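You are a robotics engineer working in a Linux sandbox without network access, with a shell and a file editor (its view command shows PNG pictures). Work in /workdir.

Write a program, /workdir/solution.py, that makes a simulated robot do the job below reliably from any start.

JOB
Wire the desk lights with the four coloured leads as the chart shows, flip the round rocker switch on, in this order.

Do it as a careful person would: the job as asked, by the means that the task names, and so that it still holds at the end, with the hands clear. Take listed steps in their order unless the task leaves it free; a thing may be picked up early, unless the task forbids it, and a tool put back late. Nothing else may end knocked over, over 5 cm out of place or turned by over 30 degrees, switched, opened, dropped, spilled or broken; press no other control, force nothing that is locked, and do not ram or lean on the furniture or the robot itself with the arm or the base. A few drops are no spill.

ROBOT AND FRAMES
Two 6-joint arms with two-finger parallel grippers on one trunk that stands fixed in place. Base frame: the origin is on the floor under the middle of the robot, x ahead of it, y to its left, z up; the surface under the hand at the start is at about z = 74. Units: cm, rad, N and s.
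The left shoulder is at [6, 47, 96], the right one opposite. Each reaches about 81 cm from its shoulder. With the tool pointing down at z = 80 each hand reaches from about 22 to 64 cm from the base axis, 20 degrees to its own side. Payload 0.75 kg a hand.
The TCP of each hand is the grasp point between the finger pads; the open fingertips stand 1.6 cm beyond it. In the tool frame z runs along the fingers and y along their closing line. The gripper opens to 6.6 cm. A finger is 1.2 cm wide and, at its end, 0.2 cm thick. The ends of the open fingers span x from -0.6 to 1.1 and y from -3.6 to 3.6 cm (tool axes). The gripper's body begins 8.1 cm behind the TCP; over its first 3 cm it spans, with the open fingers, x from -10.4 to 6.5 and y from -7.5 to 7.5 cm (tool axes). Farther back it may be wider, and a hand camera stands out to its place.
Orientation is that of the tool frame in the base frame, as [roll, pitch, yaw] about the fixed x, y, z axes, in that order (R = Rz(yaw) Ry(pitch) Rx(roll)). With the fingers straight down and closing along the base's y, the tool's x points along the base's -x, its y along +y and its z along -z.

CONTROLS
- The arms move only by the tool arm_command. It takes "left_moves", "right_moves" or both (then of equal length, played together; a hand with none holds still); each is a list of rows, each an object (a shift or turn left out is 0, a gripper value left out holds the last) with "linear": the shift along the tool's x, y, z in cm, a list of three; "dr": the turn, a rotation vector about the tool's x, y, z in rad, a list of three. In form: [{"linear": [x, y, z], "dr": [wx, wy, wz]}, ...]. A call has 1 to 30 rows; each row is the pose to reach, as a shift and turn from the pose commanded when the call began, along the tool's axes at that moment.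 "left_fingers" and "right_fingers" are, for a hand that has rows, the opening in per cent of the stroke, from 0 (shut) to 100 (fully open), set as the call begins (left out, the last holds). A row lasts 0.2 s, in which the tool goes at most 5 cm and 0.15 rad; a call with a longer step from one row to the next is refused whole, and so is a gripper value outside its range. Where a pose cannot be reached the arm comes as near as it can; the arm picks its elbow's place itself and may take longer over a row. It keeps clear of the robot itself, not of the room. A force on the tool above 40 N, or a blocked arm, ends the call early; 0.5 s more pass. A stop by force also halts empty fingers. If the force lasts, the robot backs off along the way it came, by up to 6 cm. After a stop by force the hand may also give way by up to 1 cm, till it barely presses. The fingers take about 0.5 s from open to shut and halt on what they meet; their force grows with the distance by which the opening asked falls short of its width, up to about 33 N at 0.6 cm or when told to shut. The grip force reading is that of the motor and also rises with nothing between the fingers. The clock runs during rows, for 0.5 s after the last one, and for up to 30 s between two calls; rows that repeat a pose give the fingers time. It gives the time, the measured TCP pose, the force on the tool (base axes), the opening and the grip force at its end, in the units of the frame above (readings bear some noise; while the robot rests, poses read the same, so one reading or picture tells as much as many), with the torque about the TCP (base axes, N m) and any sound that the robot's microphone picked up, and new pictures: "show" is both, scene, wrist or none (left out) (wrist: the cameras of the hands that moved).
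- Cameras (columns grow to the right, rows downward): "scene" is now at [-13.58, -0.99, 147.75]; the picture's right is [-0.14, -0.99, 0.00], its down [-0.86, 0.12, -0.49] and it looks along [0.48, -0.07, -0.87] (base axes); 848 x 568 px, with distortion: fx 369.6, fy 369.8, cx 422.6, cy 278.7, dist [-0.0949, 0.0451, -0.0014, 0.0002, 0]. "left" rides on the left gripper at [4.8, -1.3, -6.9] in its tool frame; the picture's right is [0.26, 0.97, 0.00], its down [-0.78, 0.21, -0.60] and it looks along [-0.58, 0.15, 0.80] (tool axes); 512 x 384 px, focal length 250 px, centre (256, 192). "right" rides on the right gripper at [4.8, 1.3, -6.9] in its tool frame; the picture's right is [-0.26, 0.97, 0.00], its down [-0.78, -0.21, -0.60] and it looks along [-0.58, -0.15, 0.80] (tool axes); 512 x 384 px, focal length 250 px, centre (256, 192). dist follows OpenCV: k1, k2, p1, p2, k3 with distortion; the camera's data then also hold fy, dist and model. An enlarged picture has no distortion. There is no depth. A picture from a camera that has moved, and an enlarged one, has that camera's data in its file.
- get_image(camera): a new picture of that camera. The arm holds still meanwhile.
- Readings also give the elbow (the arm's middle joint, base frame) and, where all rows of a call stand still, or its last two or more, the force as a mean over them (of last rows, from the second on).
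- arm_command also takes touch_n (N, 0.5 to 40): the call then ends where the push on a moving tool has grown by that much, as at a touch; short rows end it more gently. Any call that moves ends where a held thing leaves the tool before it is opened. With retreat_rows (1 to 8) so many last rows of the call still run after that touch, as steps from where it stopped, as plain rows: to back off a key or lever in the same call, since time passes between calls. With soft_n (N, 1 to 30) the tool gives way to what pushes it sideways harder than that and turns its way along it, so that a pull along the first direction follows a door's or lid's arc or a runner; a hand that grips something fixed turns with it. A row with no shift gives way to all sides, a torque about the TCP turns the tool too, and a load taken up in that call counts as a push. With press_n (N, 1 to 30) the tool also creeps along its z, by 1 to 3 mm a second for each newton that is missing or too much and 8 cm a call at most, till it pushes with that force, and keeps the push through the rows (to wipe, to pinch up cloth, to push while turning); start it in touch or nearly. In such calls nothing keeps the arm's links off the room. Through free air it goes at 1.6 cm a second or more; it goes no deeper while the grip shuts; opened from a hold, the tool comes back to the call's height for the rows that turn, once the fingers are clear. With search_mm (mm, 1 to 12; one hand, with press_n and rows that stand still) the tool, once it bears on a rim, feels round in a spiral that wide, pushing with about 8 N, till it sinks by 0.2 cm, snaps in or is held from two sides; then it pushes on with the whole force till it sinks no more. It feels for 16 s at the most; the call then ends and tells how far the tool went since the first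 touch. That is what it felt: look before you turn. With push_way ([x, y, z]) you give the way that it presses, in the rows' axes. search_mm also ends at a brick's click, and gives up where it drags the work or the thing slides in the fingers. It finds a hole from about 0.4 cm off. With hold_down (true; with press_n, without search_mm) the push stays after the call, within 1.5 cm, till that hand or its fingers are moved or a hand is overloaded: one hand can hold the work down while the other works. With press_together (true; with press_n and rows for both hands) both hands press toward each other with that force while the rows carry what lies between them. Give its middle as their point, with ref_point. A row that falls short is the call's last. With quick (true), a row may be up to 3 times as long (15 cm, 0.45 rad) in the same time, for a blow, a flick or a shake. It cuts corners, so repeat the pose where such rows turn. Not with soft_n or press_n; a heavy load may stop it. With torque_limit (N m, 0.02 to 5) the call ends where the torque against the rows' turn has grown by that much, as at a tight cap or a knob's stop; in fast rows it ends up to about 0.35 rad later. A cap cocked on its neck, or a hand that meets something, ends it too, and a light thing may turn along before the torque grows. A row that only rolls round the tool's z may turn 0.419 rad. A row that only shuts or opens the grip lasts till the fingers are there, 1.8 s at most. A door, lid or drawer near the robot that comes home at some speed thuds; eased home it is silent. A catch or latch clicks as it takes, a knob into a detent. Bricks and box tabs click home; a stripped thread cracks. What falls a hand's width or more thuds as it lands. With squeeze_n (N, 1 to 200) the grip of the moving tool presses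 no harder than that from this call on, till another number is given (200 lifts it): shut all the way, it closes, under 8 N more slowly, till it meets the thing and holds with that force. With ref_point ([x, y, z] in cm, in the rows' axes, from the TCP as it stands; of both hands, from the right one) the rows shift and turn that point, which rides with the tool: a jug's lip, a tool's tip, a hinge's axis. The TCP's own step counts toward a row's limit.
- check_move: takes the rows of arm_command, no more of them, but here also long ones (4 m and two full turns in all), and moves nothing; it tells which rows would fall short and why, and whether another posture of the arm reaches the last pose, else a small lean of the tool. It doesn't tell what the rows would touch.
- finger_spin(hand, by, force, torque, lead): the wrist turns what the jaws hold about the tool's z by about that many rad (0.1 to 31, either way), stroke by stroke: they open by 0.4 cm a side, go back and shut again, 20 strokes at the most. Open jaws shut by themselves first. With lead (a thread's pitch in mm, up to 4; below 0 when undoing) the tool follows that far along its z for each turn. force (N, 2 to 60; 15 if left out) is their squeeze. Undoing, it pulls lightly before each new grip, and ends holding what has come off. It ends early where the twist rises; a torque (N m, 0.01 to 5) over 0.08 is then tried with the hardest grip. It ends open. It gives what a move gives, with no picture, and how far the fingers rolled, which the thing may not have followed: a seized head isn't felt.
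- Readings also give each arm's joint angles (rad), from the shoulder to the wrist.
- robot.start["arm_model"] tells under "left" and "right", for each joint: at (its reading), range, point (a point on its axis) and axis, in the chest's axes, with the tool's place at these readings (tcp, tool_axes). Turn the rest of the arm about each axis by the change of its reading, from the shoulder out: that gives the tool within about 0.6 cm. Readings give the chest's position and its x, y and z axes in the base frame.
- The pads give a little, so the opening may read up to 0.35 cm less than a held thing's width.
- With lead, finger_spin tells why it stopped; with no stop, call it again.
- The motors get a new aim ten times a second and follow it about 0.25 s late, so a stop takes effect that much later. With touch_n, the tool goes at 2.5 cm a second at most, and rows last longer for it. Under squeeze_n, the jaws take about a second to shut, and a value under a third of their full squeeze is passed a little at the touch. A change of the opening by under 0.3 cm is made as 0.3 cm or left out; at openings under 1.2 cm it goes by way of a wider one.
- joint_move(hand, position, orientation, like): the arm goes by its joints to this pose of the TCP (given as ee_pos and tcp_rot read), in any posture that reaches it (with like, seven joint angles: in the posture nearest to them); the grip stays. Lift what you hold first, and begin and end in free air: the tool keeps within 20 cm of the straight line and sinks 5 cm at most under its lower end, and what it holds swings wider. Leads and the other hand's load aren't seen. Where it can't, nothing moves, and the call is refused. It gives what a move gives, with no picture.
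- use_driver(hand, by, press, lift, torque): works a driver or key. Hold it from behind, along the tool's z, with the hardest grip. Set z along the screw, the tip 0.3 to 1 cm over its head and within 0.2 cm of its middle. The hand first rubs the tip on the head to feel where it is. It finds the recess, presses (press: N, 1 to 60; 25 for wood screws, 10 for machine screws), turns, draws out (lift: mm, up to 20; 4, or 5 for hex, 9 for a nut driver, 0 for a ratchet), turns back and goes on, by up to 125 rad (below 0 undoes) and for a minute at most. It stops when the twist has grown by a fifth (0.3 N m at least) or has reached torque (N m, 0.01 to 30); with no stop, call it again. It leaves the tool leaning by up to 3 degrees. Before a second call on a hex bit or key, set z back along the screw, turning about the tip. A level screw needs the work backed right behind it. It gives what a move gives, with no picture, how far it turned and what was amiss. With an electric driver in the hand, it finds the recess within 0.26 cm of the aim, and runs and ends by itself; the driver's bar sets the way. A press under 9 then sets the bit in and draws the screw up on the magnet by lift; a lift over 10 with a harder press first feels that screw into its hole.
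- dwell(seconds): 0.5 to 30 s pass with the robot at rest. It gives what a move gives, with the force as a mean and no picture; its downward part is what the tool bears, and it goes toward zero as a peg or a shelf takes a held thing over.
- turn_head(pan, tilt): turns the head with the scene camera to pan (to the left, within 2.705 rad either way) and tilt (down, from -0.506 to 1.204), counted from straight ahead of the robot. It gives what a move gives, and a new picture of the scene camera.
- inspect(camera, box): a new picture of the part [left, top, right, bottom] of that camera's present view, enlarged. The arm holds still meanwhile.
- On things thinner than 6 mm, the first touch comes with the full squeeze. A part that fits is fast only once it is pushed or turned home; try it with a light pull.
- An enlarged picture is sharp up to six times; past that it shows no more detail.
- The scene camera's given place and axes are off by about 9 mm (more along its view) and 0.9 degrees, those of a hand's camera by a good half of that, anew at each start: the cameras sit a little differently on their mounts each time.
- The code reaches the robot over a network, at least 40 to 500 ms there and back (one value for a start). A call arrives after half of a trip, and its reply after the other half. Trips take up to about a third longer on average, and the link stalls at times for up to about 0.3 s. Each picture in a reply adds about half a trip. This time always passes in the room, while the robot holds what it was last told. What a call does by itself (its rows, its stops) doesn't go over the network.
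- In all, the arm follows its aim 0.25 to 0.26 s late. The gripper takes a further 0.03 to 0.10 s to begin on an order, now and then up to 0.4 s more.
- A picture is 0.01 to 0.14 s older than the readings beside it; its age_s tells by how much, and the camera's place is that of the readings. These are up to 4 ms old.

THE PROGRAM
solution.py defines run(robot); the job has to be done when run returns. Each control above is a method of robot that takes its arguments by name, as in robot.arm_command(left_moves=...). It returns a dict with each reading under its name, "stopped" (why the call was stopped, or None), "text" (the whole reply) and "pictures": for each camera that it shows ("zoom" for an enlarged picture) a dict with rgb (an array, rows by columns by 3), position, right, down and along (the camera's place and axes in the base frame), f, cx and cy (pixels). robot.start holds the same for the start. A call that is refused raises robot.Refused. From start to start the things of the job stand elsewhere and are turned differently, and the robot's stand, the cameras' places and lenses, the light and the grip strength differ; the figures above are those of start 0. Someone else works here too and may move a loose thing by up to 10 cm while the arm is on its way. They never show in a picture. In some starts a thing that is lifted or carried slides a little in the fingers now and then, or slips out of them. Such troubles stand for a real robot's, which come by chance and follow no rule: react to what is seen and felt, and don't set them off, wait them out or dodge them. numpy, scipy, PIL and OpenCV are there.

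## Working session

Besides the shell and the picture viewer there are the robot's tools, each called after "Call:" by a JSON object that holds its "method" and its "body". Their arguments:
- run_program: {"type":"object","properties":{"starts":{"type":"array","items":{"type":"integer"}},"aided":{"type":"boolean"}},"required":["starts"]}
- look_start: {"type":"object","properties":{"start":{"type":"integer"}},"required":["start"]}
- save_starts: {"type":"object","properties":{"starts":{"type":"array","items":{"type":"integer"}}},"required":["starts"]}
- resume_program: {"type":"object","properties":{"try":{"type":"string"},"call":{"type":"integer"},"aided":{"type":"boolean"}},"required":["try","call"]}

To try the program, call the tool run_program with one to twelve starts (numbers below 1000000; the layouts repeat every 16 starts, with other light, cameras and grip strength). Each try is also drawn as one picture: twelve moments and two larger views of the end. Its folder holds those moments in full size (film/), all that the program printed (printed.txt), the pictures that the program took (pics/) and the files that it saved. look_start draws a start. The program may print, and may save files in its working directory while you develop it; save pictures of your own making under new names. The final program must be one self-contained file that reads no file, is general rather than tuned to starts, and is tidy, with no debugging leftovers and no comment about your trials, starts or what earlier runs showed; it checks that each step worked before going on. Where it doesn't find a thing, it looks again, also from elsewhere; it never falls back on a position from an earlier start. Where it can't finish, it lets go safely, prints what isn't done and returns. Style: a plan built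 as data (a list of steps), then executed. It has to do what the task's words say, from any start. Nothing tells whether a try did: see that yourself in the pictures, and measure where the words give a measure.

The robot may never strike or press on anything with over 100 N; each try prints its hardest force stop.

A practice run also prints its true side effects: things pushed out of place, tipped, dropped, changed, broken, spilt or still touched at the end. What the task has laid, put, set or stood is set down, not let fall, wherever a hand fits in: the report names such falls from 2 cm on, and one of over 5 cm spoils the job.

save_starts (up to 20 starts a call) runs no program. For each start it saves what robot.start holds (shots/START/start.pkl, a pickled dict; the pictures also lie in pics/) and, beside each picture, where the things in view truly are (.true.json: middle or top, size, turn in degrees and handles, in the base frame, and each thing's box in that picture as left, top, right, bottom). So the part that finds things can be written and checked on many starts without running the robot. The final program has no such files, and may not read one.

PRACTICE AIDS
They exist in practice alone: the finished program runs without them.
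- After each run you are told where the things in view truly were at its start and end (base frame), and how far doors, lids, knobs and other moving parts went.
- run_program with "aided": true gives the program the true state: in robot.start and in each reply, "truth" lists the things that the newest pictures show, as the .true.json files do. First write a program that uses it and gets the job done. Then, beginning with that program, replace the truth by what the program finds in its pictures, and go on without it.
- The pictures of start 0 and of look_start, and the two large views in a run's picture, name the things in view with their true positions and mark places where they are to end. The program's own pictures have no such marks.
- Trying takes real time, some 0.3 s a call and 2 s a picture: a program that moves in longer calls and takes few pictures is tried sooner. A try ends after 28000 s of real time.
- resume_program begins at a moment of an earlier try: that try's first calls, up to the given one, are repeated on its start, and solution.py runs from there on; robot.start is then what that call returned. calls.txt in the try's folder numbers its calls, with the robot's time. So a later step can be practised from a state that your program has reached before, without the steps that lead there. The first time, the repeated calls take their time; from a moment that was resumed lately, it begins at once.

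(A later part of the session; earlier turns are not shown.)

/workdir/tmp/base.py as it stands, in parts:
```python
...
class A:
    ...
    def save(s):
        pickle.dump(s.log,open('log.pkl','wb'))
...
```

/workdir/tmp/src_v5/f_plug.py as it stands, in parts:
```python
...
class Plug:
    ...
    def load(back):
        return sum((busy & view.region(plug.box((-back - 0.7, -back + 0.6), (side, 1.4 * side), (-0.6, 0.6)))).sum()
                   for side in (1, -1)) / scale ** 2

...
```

View /workdir/tmp/s104_a.png

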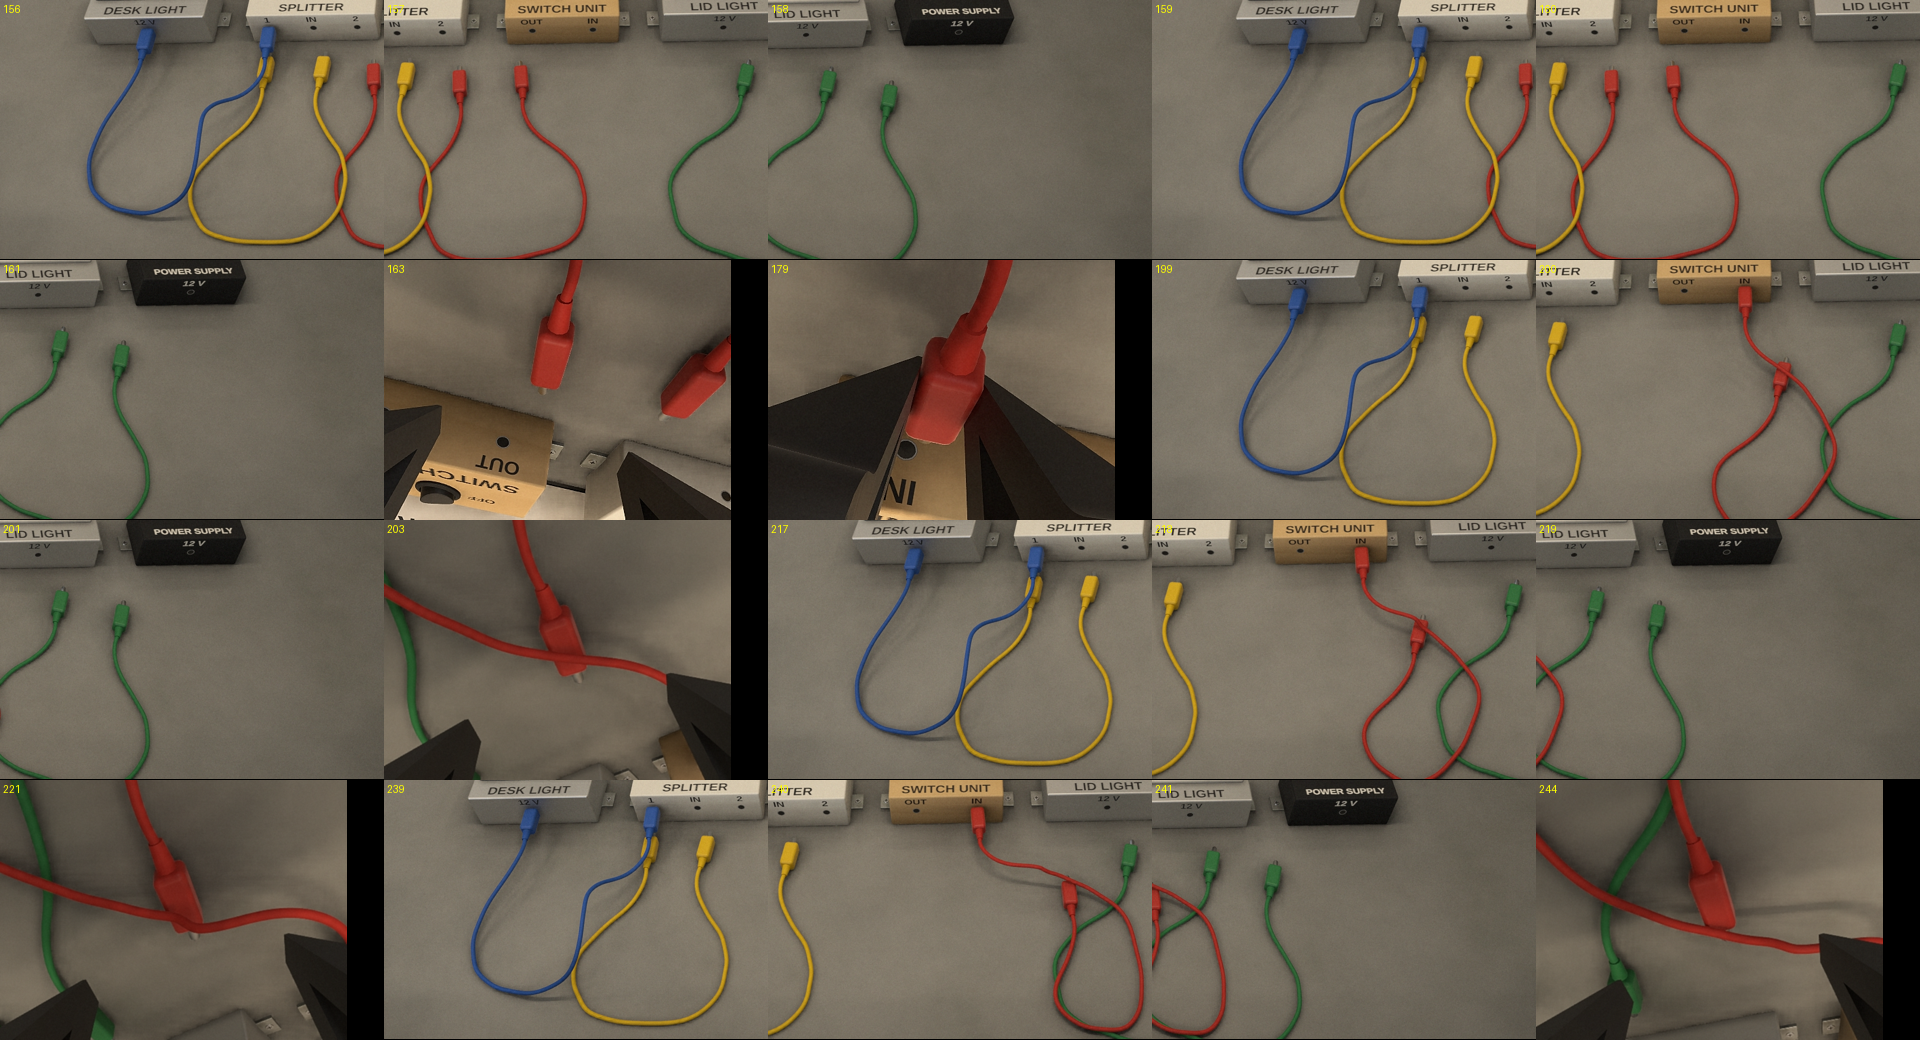

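View /workdir/tmp/s104_b.png

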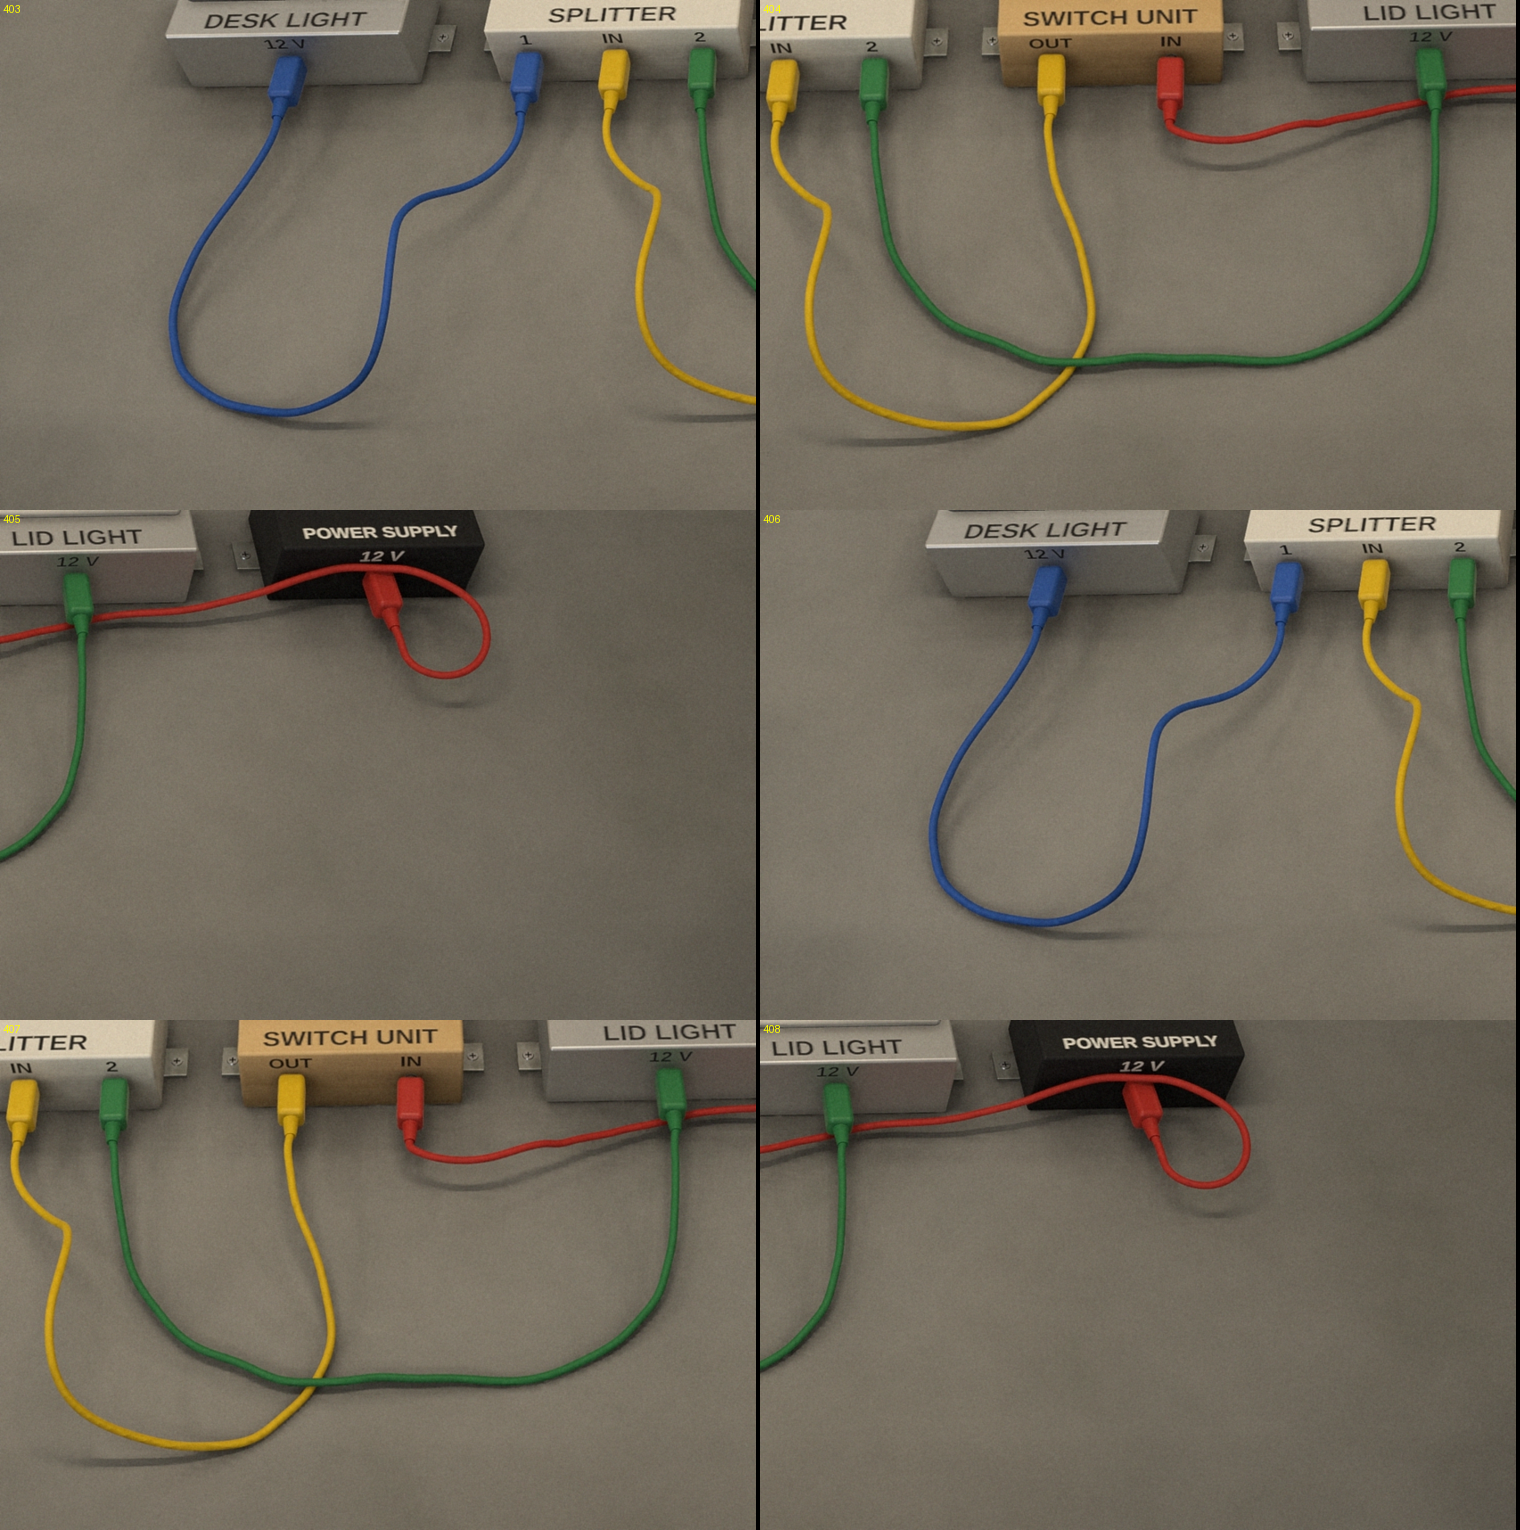

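```bash
cd /workdir && python - <<'E'
from PIL import Image, ImageDraw
import json
d='runs/026_start104/pics/'
names=['200','218','240','274','308','340','379','404']
sheet=Image.new('RGB',(1600,1200))
for i,n in enumerate(names):
    im=Image.open(d+n+'_zoom.png').convert('RGB')
    j=json.load(open(d+n+'_zoom.json'))
    if i==0: print(im.size,j)
    w,h=im.size
    c=im.crop((int(w*0.33),int(h*0.03),int(w*0.67),int(h*0.33)))
    c=c.resize((800,int(800*c.size[1]/c.size[0])),Image.LANCZOS).crop((0,40,800,340+40))
    ImageDraw.Draw(c).text((3,3),n,fill=(255,255,0))
    sheet.paste(c,(i%2*800,i//2*300))
sheet.save('tmp/s104_c.png')
E
cat src/h_desk.py
```

```text
(848, 572) {'position': [-12.05, -0.01, 149.41], 'right': [-0.0016, -1.0, 0.0], 'down': [-0.7524, 0.0012, -0.6587], 'along': [0.6587, -0.0011, -0.7524], 'f': 1988.6, 'cx': 441.9, 'cy': 33.3, 'age_s': 0.044}
# --------------------------------------------------------------------------- the desk

@dataclass
class Survey:
    """What the cameras show of the leads."""
    loose: list         # plugs that lie on the desk
    gaps: dict          # for each socket with its plug in it, how far that stands out
    cables: dict        # for each colour, points of the desk that its lead covers

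    def others(self, colour):
        return np.concatenate([points for name, points in self.cables.items() if name != colour] + [np.zeros((1, 3))])


class Desk:
    """Finds out where the sockets, the leads and the switch are."""

    def __init__(self, arms, head):
        self.arms, self.head = arms, head
        self.casts = {}
        self.scouting, self.row = [], []
        self.colours = self.sockets = self.inward = None

    def paint(self, view):
        view.masks = colour_masks(view, self.casts[view.camera])
        return view

    def clear_view(self, attempt=0):
        for arm in self.arms:
            arm.park()

    def find_sockets(self, attempt):
        pan, tilt, ahead, side = [(0.0, 0.85, 53, 0), (0.12, 0.9, 47, 9), (-0.12, 0.8, 61, -9)][attempt % 3]
        self.head.face(pan, tilt)
        self.scouting = [self.head.look(np.array([ahead, side + y, DESK_GUESS + SOCKET_HEIGHT]), CLOSE_SPAN)
                         for y in (30, -2, -34, 62, -66)[:5 if attempt else 3]]
        self.casts["scene"] = colour_cast(self.scouting)
        self.row = find_socket_row(self.scouting)
        if len(self.row) != SOCKET_COUNT:
            raise Trouble(f"{len(self.row)} sockets seen")

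    def read_chart(self, attempt):
        point = np.mean([spot[0] for spot in self.row], axis=0) + [15, (0, 12, -12)[attempt % 3], 11]
        view = self.paint(self.head.look(point, 76 if attempt else 60))
        self.colours = chart_colours(view, point)
        if self.colours is None:
            raise Trouble("the chart's plug symbols were not made out")
        self.scouting.append(view)

    def calibrate(self, attempt):
        """Has each hand look over its half of the boxes, and works out where the hands truly are."""
        views = list(self.scouting)
        for arm, (end, *_) in zip(self.arms, (self.row[0], self.row[-1])):
            stations = CALIBRATION_POSES if attempt % 2 == 0 else CALIBRATION_POSES[::-1]
            for y, (back, height, yaw, pitch) in zip(np.linspace(end[1], -3 * arm.side, len(stations)), stations):
                arm.move(np.array([end[0] - back, y, DESK_GUESS + height, rad(yaw) * arm.side, rad(pitch), 0]),
                         opening=STROKE)
                views.append(arm.look())
            arm.park()
            self.casts[arm.name] = colour_cast(views[-len(stations):])
        support = calibrate(self.arms, self.head, views)
        if min(support.get(name, 0) for name in self.casts) < 50:
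            raise Trouble("too few features agree between the cameras")
        self.sockets, self.inward = place_socket_row(self.row, views)

    def ends(self, colour):
        """The two sockets of a lead, the left one first."""
        return [socket for socket, name in enumerate(self.colours) if name == colour]

    def level(self, point):
        """The desk's height near a point."""
        return np.interp(point[1], self.sockets[::-1, 1], self.sockets[::-1, 2]) - SOCKET_HEIGHT

    def room(self, point):
        """How far a point is in front of the boxes."""
        return (self.sockets.mean(0) - point) @ self.inward

    def lying(self, colour, back, y):
        """A plug on the desk that points at the boxes from some way in front of them."""
        place = np.array([self.sockets[:, 0].mean() - back, y, 0])
        return Plug(colour, place + (self.level(place) + PLUG_WIDTH / 2) * UP, np.eye(3))

    def seated(self, socket, gap=0.0, roll=0.0):
        """A plug on a socket's axis, its body a gap away from the box."""
        return Plug(self.colours[socket], self.sockets[socket] - (PLUG_LENGTH / 2 + gap) * self.inward,
                    rot_z(math.atan2(self.inward[1], self.inward[0])) @ rot_x(roll))

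    def views(self):
        """Yields more and more views of the desk: from the head first, then from the hands."""
        self.clear_view()
        face, _, level = self.sockets.mean(0) - SOCKET_HEIGHT * UP
        for spots in SURVEY_SPOTS:
            yield [self.head.look(np.array([face - back, y, level]), CLOSE_SPAN) for back, y in spots]
        for arm in self.arms:
            views = []
            for y in (30, 8):
                arm.move(np.array([29, y * arm.side, level + 15, 0, rad(-25), 0]), step=4.0)
                views.append(arm.look())
            arm.park()
            yield views

    def survey(self, colours):
        """Looks the desk over for the plugs of some colours; widens the search where one is missing."""
        middle, views, found = self.sockets.mean(0) - SOCKET_HEIGHT * UP, [], []
        for fresh in self.views():
            views += map(self.paint, fresh)
            found += [plug for view in fresh for colour in colours for plug in plugs_in_view(
                view, colour, self.level(view.middle(middle)) + PLUG_WIDTH / 2, lambda p: self.room(p) > 0.5)]
            gaps = {socket: gap for colour in colours for socket in self.ends(colour)
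                    if (gap := self.gap_at(socket, views)) is not None}
            loose = []
            for colour in colours:
                seated = [self.seated(socket, gaps[socket]) for socket in self.ends(colour) if socket in gaps]
                loose += distinct([p for p in found if p.colour == colour and p.fit > 0.4
                                   and not self.mistaken(p, seated, views[0])])[:2 - len(seated)]
            if len(loose) + len(gaps) == 2 * len(colours):
                break
        cables = {colour: np.concatenate([
            view.on_plane(np.argwhere(view.masks[colour])[::12, ::-1], middle + 0.3 * UP)
            for view in views if view.camera == "scene"]) for colour in HUES}
        return Survey(loose, gaps, {colour: points[(self.room(points) > 0) & (np.abs(points[:, 1]) < 62)]
                                    for colour, points in cables.items()})

    def mistaken(self, plug, seated, view):
        """Whether what seems to lie on the desk is really a plug in its socket, or part of a box."""
        return self.room(plug.place) < 0.6 or any(
            np.linalg.norm(view.on_plane(view.project(other.place), plug.place) - plug.place) < 1.6
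            for other in seated)

    def gap_at(self, socket, views):
        """How far the right plug stands out of a socket, or None if it is not in it."""
        guess = self.seated(socket, 0.15)
        views = [view for view in views if view.shows(guess.box((-2.4, 1.5), (-1, 1), (0,))).all()]
        front = guess.box((0.2, 0.9), (-0.4, 0.4), (0.2,))
        if not views or views[0].masks[guess.colour][views[0].region(front)].mean() < 0.3:
            return None
        plug = refine_plug(guess, views[:1], (0.5, 0.15, 0.02, 0.3, 0.03, 0.05))
        return self.room(plug.place) - PLUG_LENGTH / 2 if plug.fit > 0.7 else None

    def box_tops(self):
        """The middle of the top of the row of boxes."""
        return self.sockets.mean(0) + (BOX_HEIGHT - SOCKET_HEIGHT) * UP + 4 * self.inward

    def top_views(self):
        """Yields views of spots on the boxes' tops: from the head first, then from the hands."""
        for aside in (0, 25, -25):
            spot = self.box_tops() + aside * LEFT
            yield self.head.look(spot, CLOSE_SPAN), spot
        for aside, arm in itertools.product((3, 12, 21), self.arms):
            spot = self.box_tops() + aside * arm.side * LEFT
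            arm.move(np.r_[spot - 5 * self.inward + 9 * UP, 0, rad(10), 0], step=4.0)
            view = arm.look(spot, 1.6)
            arm.park()
            yield view, spot

    def find_switch(self):
        for view, spot in self.top_views():
            if found := find_rocker(view, spot, self.inward):
                return found
        raise Trouble("the rocker was not seen")
```

View /workdir/tmp/s104_c.png

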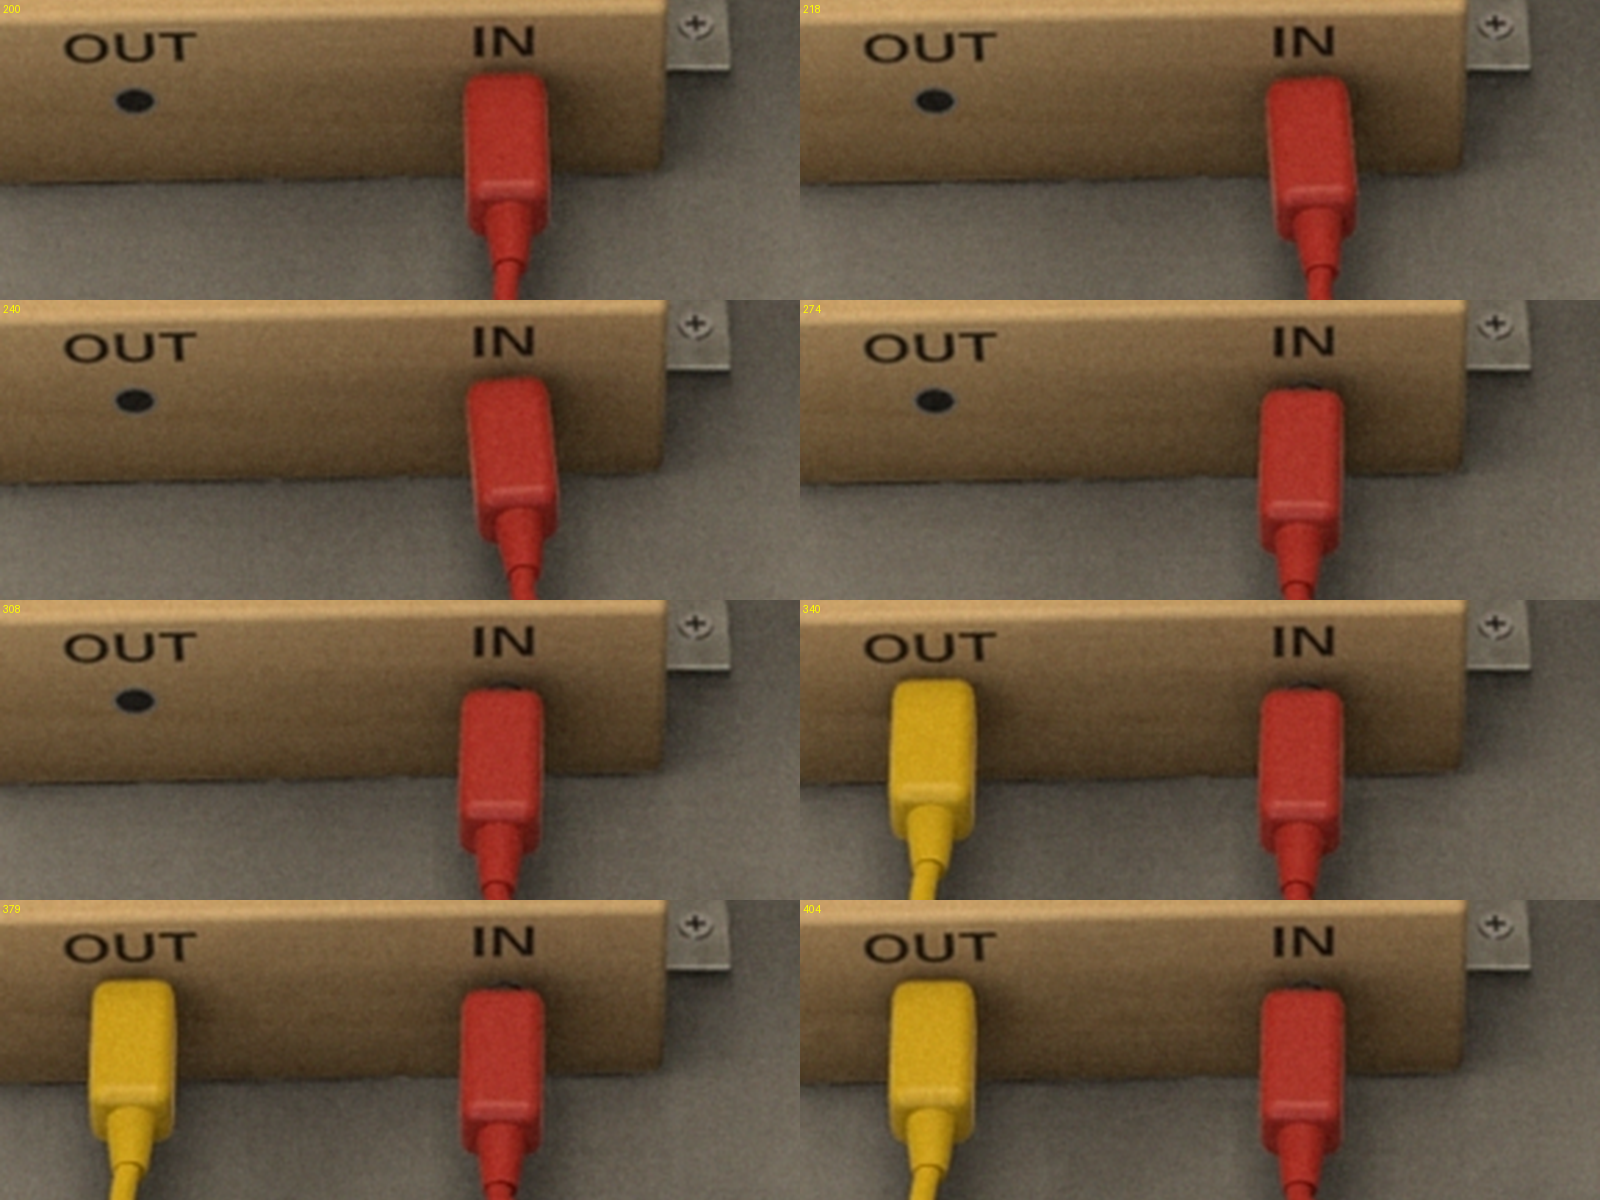

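```bash
cd /workdir && cat tmp/dev.py | head -80; grep -ih "gaps" runs/025_start4[89]*/printed.txt | cut -c1-260 | head -40
```

```text
# ---- development harness
import pickle as _pk, os as _os, time as _time
np.set_printoptions(precision=2, suppress=True, linewidth=200)
REPLAY = None
class _Rec:
    def __init__(s, robot):
        s._r = robot; s.start = robot.start; s.Refused = robot.Refused; s.n = 0; s.old = []
        if REPLAY:
            with open(f'/workdir/runs/{REPLAY[0]}/calls.pkl', 'rb') as f: s.old = [_pk.load(f) for _ in range(REPLAY[1] + 1)]
            s.start = s._dec(s.old[0][2])
        s.f = open('calls.pkl', 'wb'); s._keep('start', {}, s.start)
        _os.makedirs('dbg', exist_ok=True)
    def _dec(s, r):
        return dict(r, pictures={c: dict(p, rgb=cv2.imdecode(p['rgb'], -1)) for c, p in r['pictures'].items()})
    def _keep(s, name, kw, r):
        d = dict(r); d['pictures'] = {c: dict(p, rgb=cv2.imencode('.png', p['rgb'])[1]) for c, p in (r.get('pictures') or {}).items()}
        _pk.dump((name, kw, d), s.f); s.f.flush()
    def __getattr__(s, name):
        def call(**kw):
            if s.n + 1 < len(s.old):
                assert s.old[s.n + 1][0] == name, (s.n + 1, name, s.old[s.n + 1][0])
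                r = s._dec(s.old[s.n + 1][2])
            else: r = getattr(s._r, name)(**kw)
            s.n += 1; s._keep(name, kw, r); s.t = r.get('time_s', getattr(s, 't', 0))
            if r.get('stopped'): print(f'   [call {s.n}] STOP', r['stopped'][:250])
            for l in r['text'].split('\n'):
                if 'out of reach' in l or 'sound' in l or 'heard' in l: print(f'   [call {s.n}]', l[:170])
            return r
        return call
```

```bash
cd /workdir && sed -n '/^def landing_for/,/^def [a-z_]*(/p' solution.py; sed -n '/^def laying_path/,/^def landing/p' solution.py | head -40; sed -n '/^def refine_plug/,/^def [a-z_]*(/p' solution.py
```

```text
def landing_for(view, plug, attempt):
    """How far behind a plug's middle and how high the fingers come down, and whether a cable lies over it."""
    scale = view.scale(plug.place)
    body, relief = (view.region(plug.place + part @ plug.axes.T).astype(np.uint8) for part in PLUG_PARTS[:2])
    busy = np.any(list(view.masks.values()), axis=0) & (cv2.dilate(body | relief, disc(0.12 * scale)) == 0)
    foreign = np.any([mask for name, mask in view.masks.items() if name != plug.colour], axis=0)
    covered = (foreign & (cv2.erode(body, disc(0.15 * scale)) > 0)).sum() > 0.1 * scale ** 2

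    def load(back):
        return sum((busy & view.region(plug.box((-back - 0.7, -back + 0.6), (side, 1.4 * side), (-0.6, 0.6)))).sum()
                   for side in (1, -1)) / scale ** 2

    backs = (0, -0.3, 0.4) + ((1.2, 1.8, 2.4, 3.0, 3.6) if covered or attempt > 1 else ())
    back = sorted(backs, key=lambda b: 0.1 * abs(b) ** 0.5 + load(b))[attempt // 3]
    return back, 0.35 * ((load(back) > 0.1) != attempt % 2), covered


def cable_stretches(colour, own, others, source):
def laying_path(top, end):
    """The hand's way down that lays a hanging lead in a loop, which bulges toward the robot."""
    t = np.linspace(0, 1, 25)[:, None]
    room = (min(top[0], end[0]) - LOOP_LIMIT) / 0.75
    for size in range(6, 70, 2):
        back, aside = min(size, room) * AHEAD, max(0, size - room) * np.sign(top[1] - end[1]) * LEFT
        path = ((1 - t) ** 3 * top + 3 * (1 - t) ** 2 * t * (top - back + aside)
                + 3 * (1 - t) * t ** 2 * (end - back - aside) + t ** 3 * end)
        laid = np.r_[0, np.cumsum(np.linalg.norm(np.diff(path[:, :2], axis=0), axis=1))]
        if laid[-1] > 0.92 * (top[2] - end[2]):
            break
    path[:, 2] = top[2] + (end[2] - top[2]) * laid / laid[-1]
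    return path


# --------------------------------------------------------------------------- the plan

@dataclass
class Step:
    what: str
    action: object      # called with the number of the attempt
    attempts: int = 3
    vital: bool = True  # nothing can follow if it fails


def preparation(job):
    return [Step("move the hands out of the view", job.desk.clear_view),
            Step("find the sockets", job.desk.find_sockets),
            Step("read the chart", job.desk.read_chart),
            Step("calibrate the hands and cameras", job.desk.calibrate),
            Step("find the leads", job.choose_order)]


def wiring(job):
    return [*(Step(f"wire the {colour} lead", partial(job.wire, colour), 10, vital=False) for colour in job.order),
            Step("have all the plugs right in", job.check_wiring, 8),
            Step("flip the rocker switch on", job.switch_on, 4),
            Step("take the hands away", job.desk.clear_view)]


def refine_plug(plug, views, spread):
    """Fits a plug's outline to its colour's edges.

    spread tells how far it may shift along and turn about each of its own axes."""
    spread = np.array(spread, float)
    edges = [(view, colour_edge(view, plug.colour)) for view in views if view.shows(plug.place)]

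    def posed(x):
        return plug.place + plug.axes @ (x[:3] * spread[:3]), plug.axes @ turn(x[3:] * spread[3:])

    def gaps(x, view, pixels):
        body, relief, _ = plug_hulls(view, *posed(x))
        return (np.minimum(outside_hull(body, pixels), outside_hull(relief, pixels)) + 0.5) / view.scale(plug.place)

    def misses(x, chosen, noise):
        gap = np.concatenate([gaps(x, view, pixels) for view, pixels in chosen]) / noise
        return np.r_[0.5 * gap / (1 + gap ** 2) ** 0.35, x]

    x, share = np.zeros(6), 0.0
    for reach in (0.5, 0.2, 0.1):
        chosen = [(view, edge[np.abs(gaps(x, view, edge)) < reach]) for view, edge in edges]
        chosen = [(view, pixels[::max(1, round(view.scale(plug.place) / 12))]) for view, pixels in chosen]
        if sum(len(pixels) for _, pixels in chosen) < 20:
            return Plug(plug.colour, plug.place, plug.axes, 0.0)
        x = least_squares(misses, x, args=(chosen, reach / 5), max_nfev=12).x
    place, axes = posed(x)
    for view, _ in edges:
        evidence = colour_evidence(view, plug.colour)[view.region(place + PLUG_PARTS[0] @ axes.T)]
        share += (evidence > 0).sum() / max(1, (evidence != 0).sum()) / len(edges)
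    return Plug(plug.colour, place, axes, share)


def landing_for(view, plug, attempt):
```

```bash
cd /workdir && cat tmp/trace.py; ls runs | tail -30 | tr '\n' ' '; grep -i "survey" runs/025_start48/printed.txt | cut -c1-260 | head -20
```

```text
def _d(x):
    if isinstance(x, Plug): return f'<{x.colour} {x.place} {np.degrees(x.heading):.0f} fit {x.fit:.2f}>'
    if isinstance(x, Arm): return x.name
    if isinstance(x, Survey): return f'{" ".join(map(_d, x.loose))} gaps ' + str({k: round(float(v), 2) for k, v in x.gaps.items()})
    if isinstance(x, (float, np.floating)): return f'{x:.2f}'
    if isinstance(x, (View, list)): return '..'
    return str(x)
_R = [None]
def _wrap(owner, name, pre=None, post=None):
    f = getattr(owner, name) if owner else globals()[name]
    def g(*a, **k):
        if pre: print(f'[{_R[0].n}]', name, pre(*a, **k))
        r = f(*a, **k)
        if post: print(f'[{_R[0].n}]  ', name, '->', post(r, *a, **k))
        return r
    if owner: setattr(owner, name, g)
    else: globals()[name] = g
_args = lambda s, *a, **k: ' '.join(map(_d, a))
for _n in ('pick', 'insert', 'lay_down', 'switch_on', 'push_home'): _wrap(Job, _n, _args)
_wrap(Job, 'hoist', lambda s, a, o, t: f'{a.name} over {o[:2]} tail {t[:2]}')
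_wrap(Desk, 'survey', None, lambda r, *a: _d(r))
_wrap(Job, 'choose_order', None, lambda r, s, *a: (s.order, s.desk.sockets[[0, -1]].ravel()))
_wrap(None, 'calibrate', None, lambda r, *a: r)
_wrap(None, 'landing_for', None, lambda r, v, p, a: f'{_d(p)} {r}')
_wrap(Job, 'measure_hold', None, lambda r, s, arm: f'{s.held[arm].place} pitch {np.degrees(math.atan2(s.held[arm].axes[2, 0], -s.held[arm].axes[0, 0])):.1f}')
_wrap(Arm, 'grip', None, lambda r, s, o: f'{o} width {s.width()} miss {s.miss()}')
_wrap(Arm, 'seek', lambda s, w, n: f'{n} miss {s.miss()} pose {np.degrees(s.aim[3:]).round()}', lambda r, s, *a: f"{r} went {s.reply.get(f'the {s.name} tool went since the first touch')} pose {np.degrees(s.aim[3:]).round()} t {s.reply['time_s']}")
_wrap(Arm, 'yielding', lambda s, f, t: f"{np.linalg.norm(f):.0f} after {s.reply[f'{s.name}_force']} tip {s.tool()[0] + s.tool()[1] @ t} pose {np.degrees(s.pose()[3:]).round()}")
_wrap(Arm, 'push', None, lambda r, s, p, t, *a: f"{r} {s.reply[f'{s.name}_force']} tip {s.tool()[0] + s.tool()[1] @ t}")
_wrap(Job, 'tug', lambda s, c, sv: c)
_wrap(None, 'lamps_lit', None, lambda r, *a: r)
class _Late(Exception): pass
_sv = Desk.survey
def _limited(s, c):
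    if _R[0].t > LIMIT: raise _Late('time limit of the trial')
    return _sv(s, c)
Desk.survey = _limited; LIMIT = 2000
_run = run
def run(robot):
    _R[0] = _Rec(robot); t = _time.time()
    import sys, traceback
    out = sys.stdout; sys.stdout = open('log.txt', 'w', buffering=1)
    try: _run(_R[0])
    except Exception: traceback.print_exc(file=sys.stdout)
    finally: sys.stdout = out
    L = open('log.txt').read().split('\n')
    print(*[l[:150] for l in L if l.startswith(('Trying', 'Not done', 'The lights')) or 'Error' in l][-8:], f'real {_time.time() - t:.0f}', sep='\n')
022_start45 022_start47 023_start2 023_start9 024_start2 024_start9 025_start48 025_start49 025_start51 025_start52 025_start53 025_start55 025_start56 025_start58 025_start60 025_start62 025_start66 025_start70 026_start100 026_start101 026_start102 026_start103 026_start104 026_start105 026_start106 026_start107 026_start108 026_start109 026_start110 026_start111 
```

```bash
cd /workdir && python - <<'E'
import re,glob,ast
import numpy as np
firsts=[];drifts=[]
for f in sorted(glob.glob('runs/02[25]_start*/log.txt')+glob.glob('runs/01[67]_start*/log.txt')):
    g={}
    for l in open(f):
        m=re.search(r'survey -> .*gaps (\{.*\})',l)
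        if m:
            for k,v in ast.literal_eval(m.group(1)).items(): g.setdefault(k,[]).append(v)
    print(f.split('/')[1], ' '.join(f"{k}:{'/'.join(f'{x:.2f}' for x in (v[0],min(v),max(v)))}" for k,v in sorted(g.items())))
    for k,v in g.items():
        firsts.append(v[0]); drifts.append(max(v)-v[0])
print(np.percentile(firsts,[0,1,5,50,95,99,100])); print(np.sort(drifts)[-15:])
E
```

```text
016_start0 0:-0.11/-0.11/-0.11 1:0.05/0.05/0.05 2:0.07/0.07/0.07 3:-0.05/-0.05/-0.05 4:-0.12/-0.13/-0.12 5:-0.07/-0.07/-0.05 6:-0.14/-0.14/-0.10 7:-0.09/-0.09/-0.07
016_start12 0:-0.18/-0.18/-0.18 1:-0.14/-0.14/-0.13 2:0.02/-0.05/0.02 3:-0.09/-0.10/-0.09 4:-0.06/-0.07/-0.06 5:-0.06/-0.07/-0.06 6:-0.13/-0.13/-0.10 7:-0.13/-0.13/-0.04
016_start14 0:-0.10/-0.11/-0.10 1:-0.03/-0.03/-0.03 2:0.00/-0.02/0.00 3:0.03/0.03/0.04 4:-0.14/-0.14/-0.09 5:-0.12/-0.12/-0.06 6:-0.13/-0.13/-0.10 7:-0.06/-0.06/0.01
016_start7 0:-0.15/-0.15/-0.08 1:-0.07/-0.07/-0.06 2:-0.10/-0.10/-0.05 3:-0.09/-0.09/-0.09 4:-0.10/-0.10/-0.08 5:0.05/0.04/0.07 6:0.05/0.05/0.06 7:-0.08/-0.08/-0.07
017_start1 0:-0.09/-0.09/-0.08 1:-0.01/-0.01/-0.00 2:0.11/0.09/0.11 3:-0.02/-0.02/-0.02 4:-0.16/-0.16/-0.10 5:-0.08/-0.08/-0.04 6:0.05/0.04/0.05 7:-0.12/-0.12/-0.05
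017_start10 0:-0.07/-0.07/-0.07 1:0.04/0.04/0.05 2:0.04/-0.00/0.04 3:0.04/0.04/0.05 4:0.04/0.03/0.04 5:0.05/0.05/0.10 6:-0.06/-0.07/-0.06 7:0.06/-0.02/0.06
017_start3 0:-0.01/-0.01/0.01 1:-0.09/-0.09/-0.08 2:0.09/0.08/0.09 3:-0.08/-0.08/-0.07 4:-0.13/-0.13/-0.12 5:-0.05/-0.05/-0.04 6:-0.05/-0.05/-0.04 7:0.04/0.03/0.04
017_start4 0:-0.03/-0.10/-0.03 1:-0.08/-0.08/-0.08 2:0.10/0.09/0.11 3:-0.00/-0.00/-0.00 4:-0.06/-0.06/-0.05 5:0.02/0.02/0.03 6:-0.11/-0.11/-0.10 7:-0.13/-0.13/-0.12
017_start5 0:-0.16/-0.16/-0.14 1:0.02/-0.02/0.02 2:-0.09/-0.09/-0.07 3:0.15/0.11/0.15 4:-0.16/-0.16/-0.10 5:0.09/0.09/0.09 6:-0.14/-0.14/-0.06 7:-0.12/-0.12/-0.12
017_start8 0:-0.14/-0.14/-0.13 1:-0.03/-0.03/-0.03 2:-0.00/-0.06/-0.00 3:-0.06/-0.06/-0.06 4:-0.06/-0.06/0.03 5:-0.12/-0.12/-0.06 6:-0.12/-0.12/-0.11 7:0.08/0.03/0.08
022_start34 0:0.06/0.06/0.07 1:-0.12/-0.12/-0.06 2:0.04/0.03/0.04 3:-0.03/-0.03/0.04 4:-0.05/-0.06/-0.05 5:-0.03/-0.03/0.04 6:0.07/0.06/0.08 7:-0.11/-0.11/-0.07
022_start38 0:-0.09/-0.09/-0.03 1:-0.07/-0.07/-0.02 2:-0.09/-0.09/-0.06 3:0.03/0.02/0.03 4:-0.10/-0.10/-0.04 5:-0.08/-0.08/-0.07 6:0.14/0.08/0.14 7:-0.00/-0.00/0.06
022_start41 0:-0.06/-0.07/-0.06 1:-0.07/-0.07/-0.07 2:0.06/0.05/0.06 3:0.05/0.04/0.05 4:-0.01/-0.01/-0.00 5:-0.14/-0.14/-0.07 6:-0.17/-0.17/-0.10 7:-0.16/-0.16/-0.14
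022_start43 0:-0.14/-0.14/-0.09 1:-0.07/-0.07/-0.05 2:-0.01/-0.01/-0.01 3:0.13/0.13/0.13 4:-0.06/-0.06/-0.06 5:-0.05/-0.06/-0.01 6:0.09/0.09/0.09 7:0.02/-0.00/0.02
022_start45 0:-0.04/-0.04/-0.02 1:-0.09/-0.09/-0.07 2:-0.03/-0.03/-0.03 3:0.08/0.08/0.08 4:-0.07/-0.07/-0.02 5:0.03/0.03/0.08 6:0.04/0.04/0.06 7:-0.02/-0.02/0.03
022_start47 0:-0.18/-0.18/-0.09 1:0.03/0.02/0.03 2:-0.02/-0.02/-0.01 3:0.11/0.10/0.11 4:-0.15/-0.15/-0.14 5:-0.13/-0.14/-0.12 6:-0.01/-0.01/0.03 7:-0.14/-0.14/-0.12
025_start48 0:-0.04/-0.04/0.02 1:-0.08/-0.08/-0.02 2:-0.04/-0.04/-0.02 3:-0.02/-0.02/-0.02 4:-0.07/-0.07/-0.06 5:-0.05/-0.05/0.00 6:-0.14/-0.14/-0.11 7:-0.07/-0.07/-0.06
025_start49 0:-0.14/-0.14/-0.13 1:-0.10/-0.10/-0.09 2:-0.01/-0.01/0.06 3:0.01/0.01/0.02 4:-0.15/-0.15/-0.08 5:-0.09/-0.09/-0.08 6:-0.16/-0.16/-0.09 7:-0.07/-0.07/-0.02
025_start51 0:-0.13/-0.13/-0.13 1:-0.11/-0.11/-0.09 2:0.07/0.00/0.07 3:-0.03/-0.03/-0.03 4:-0.11/-0.11/-0.11 5:-0.16/-0.16/-0.08 6:-0.16/-0.16/-0.11 7:-0.03/-0.03/0.02
025_start52 0:-0.08/-0.08/-0.06 1:-0.10/-0.10/-0.05 2:-0.11/-0.11/-0.08 3:-0.09/-0.09/-0.08 4:-0.14/-0.14/-0.13 5:-0.01/-0.06/-0.01 6:-0.19/-0.19/-0.11 7:-0.16/-0.16/-0.11
025_start53 0:-0.04/-0.08/-0.04 1:-0.09/-0.09/-0.09 2:0.05/-0.01/0.05 3:-0.06/-0.06/0.00 4:-0.10/-0.10/-0.04 5:-0.09/-0.09/-0.08 6:-0.14/-0.14/-0.10 7:-0.07/-0.08/-0.07
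025_start55 0:0.04/-0.01/0.04 1:-0.11/-0.11/-0.11 2:-0.05/-0.05/-0.02 3:-0.03/-0.03/-0.03 4:-0.13/-0.13/-0.12 5:-0.12/-0.12/-0.05 6:-0.11/-0.11/-0.09 7:-0.01/-0.01/0.08
025_start56 0:-0.03/-0.06/-0.03 1:0.03/-0.04/0.03 2:-0.09/-0.09/-0.08 3:0.01/0.01/0.01 4:0.01/-0.01/0.01 5:0.02/0.01/0.02 6:-0.13/-0.13/-0.12 7:-0.10/-0.10/-0.08
025_start58 0:-0.07/-0.07/-0.00 1:0.04/0.04/0.04 2:-0.02/-0.03/-0.02 3:-0.07/-0.07/-0.07 4:-0.04/-0.05/-0.04 5:0.07/0.05/0.07 6:-0.13/-0.13/-0.10 7:-0.08/-0.09/-0.08
025_start60 0:-0.12/-0.15/-0.12 1:-0.03/-0.03/0.04 2:-0.03/-0.04/-0.03 3:-0.02/-0.02/-0.02 4:-0.03/-0.03/-0.03 5:-0.11/-0.11/-0.06 6:-0.15/-0.15/-0.15 7:0.02/0.02/0.06
025_start62 0:-0.06/-0.06/0.04 1:-0.11/-0.11/-0.06 2:-0.12/-0.12/-0.06 3:-0.09/-0.09/-0.08 4:0.03/0.03/0.03 5:-0.09/-0.09/-0.01 6:0.02/0.01/0.02 7:-0.08/-0.08/-0.01
025_start66 0:-0.16/-0.16/-0.12 1:-0.11/-0.11/-0.08 2:-0.11/-0.11/-0.09 3:0.03/0.02/0.03 4:-0.14/-0.14/-0.14 5:-0.13/-0.13/-0.06 6:0.08/0.03/0.08 7:0.02/0.02/0.03
025_start70 0:-0.11/-0.11/-0.09 1:0.10/0.07/0.10 2:0.09/0.09/0.09 3:-0.07/-0.07/-0.07 4:-0.11/-0.11/-0.11 5:-0.12/-0.12/-0.08 6:-0.12/-0.12/-0.06 7:-0.03/-0.03/-0.03
[-0.19   -0.1777 -0.16   -0.07    0.08    0.1254  0.15  ]
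[0.07 0.07 0.07 0.07 0.07 0.07 0.08 0.08 0.08 0.08 0.09 0.09 0.09 0.09
 0.1 ]
```

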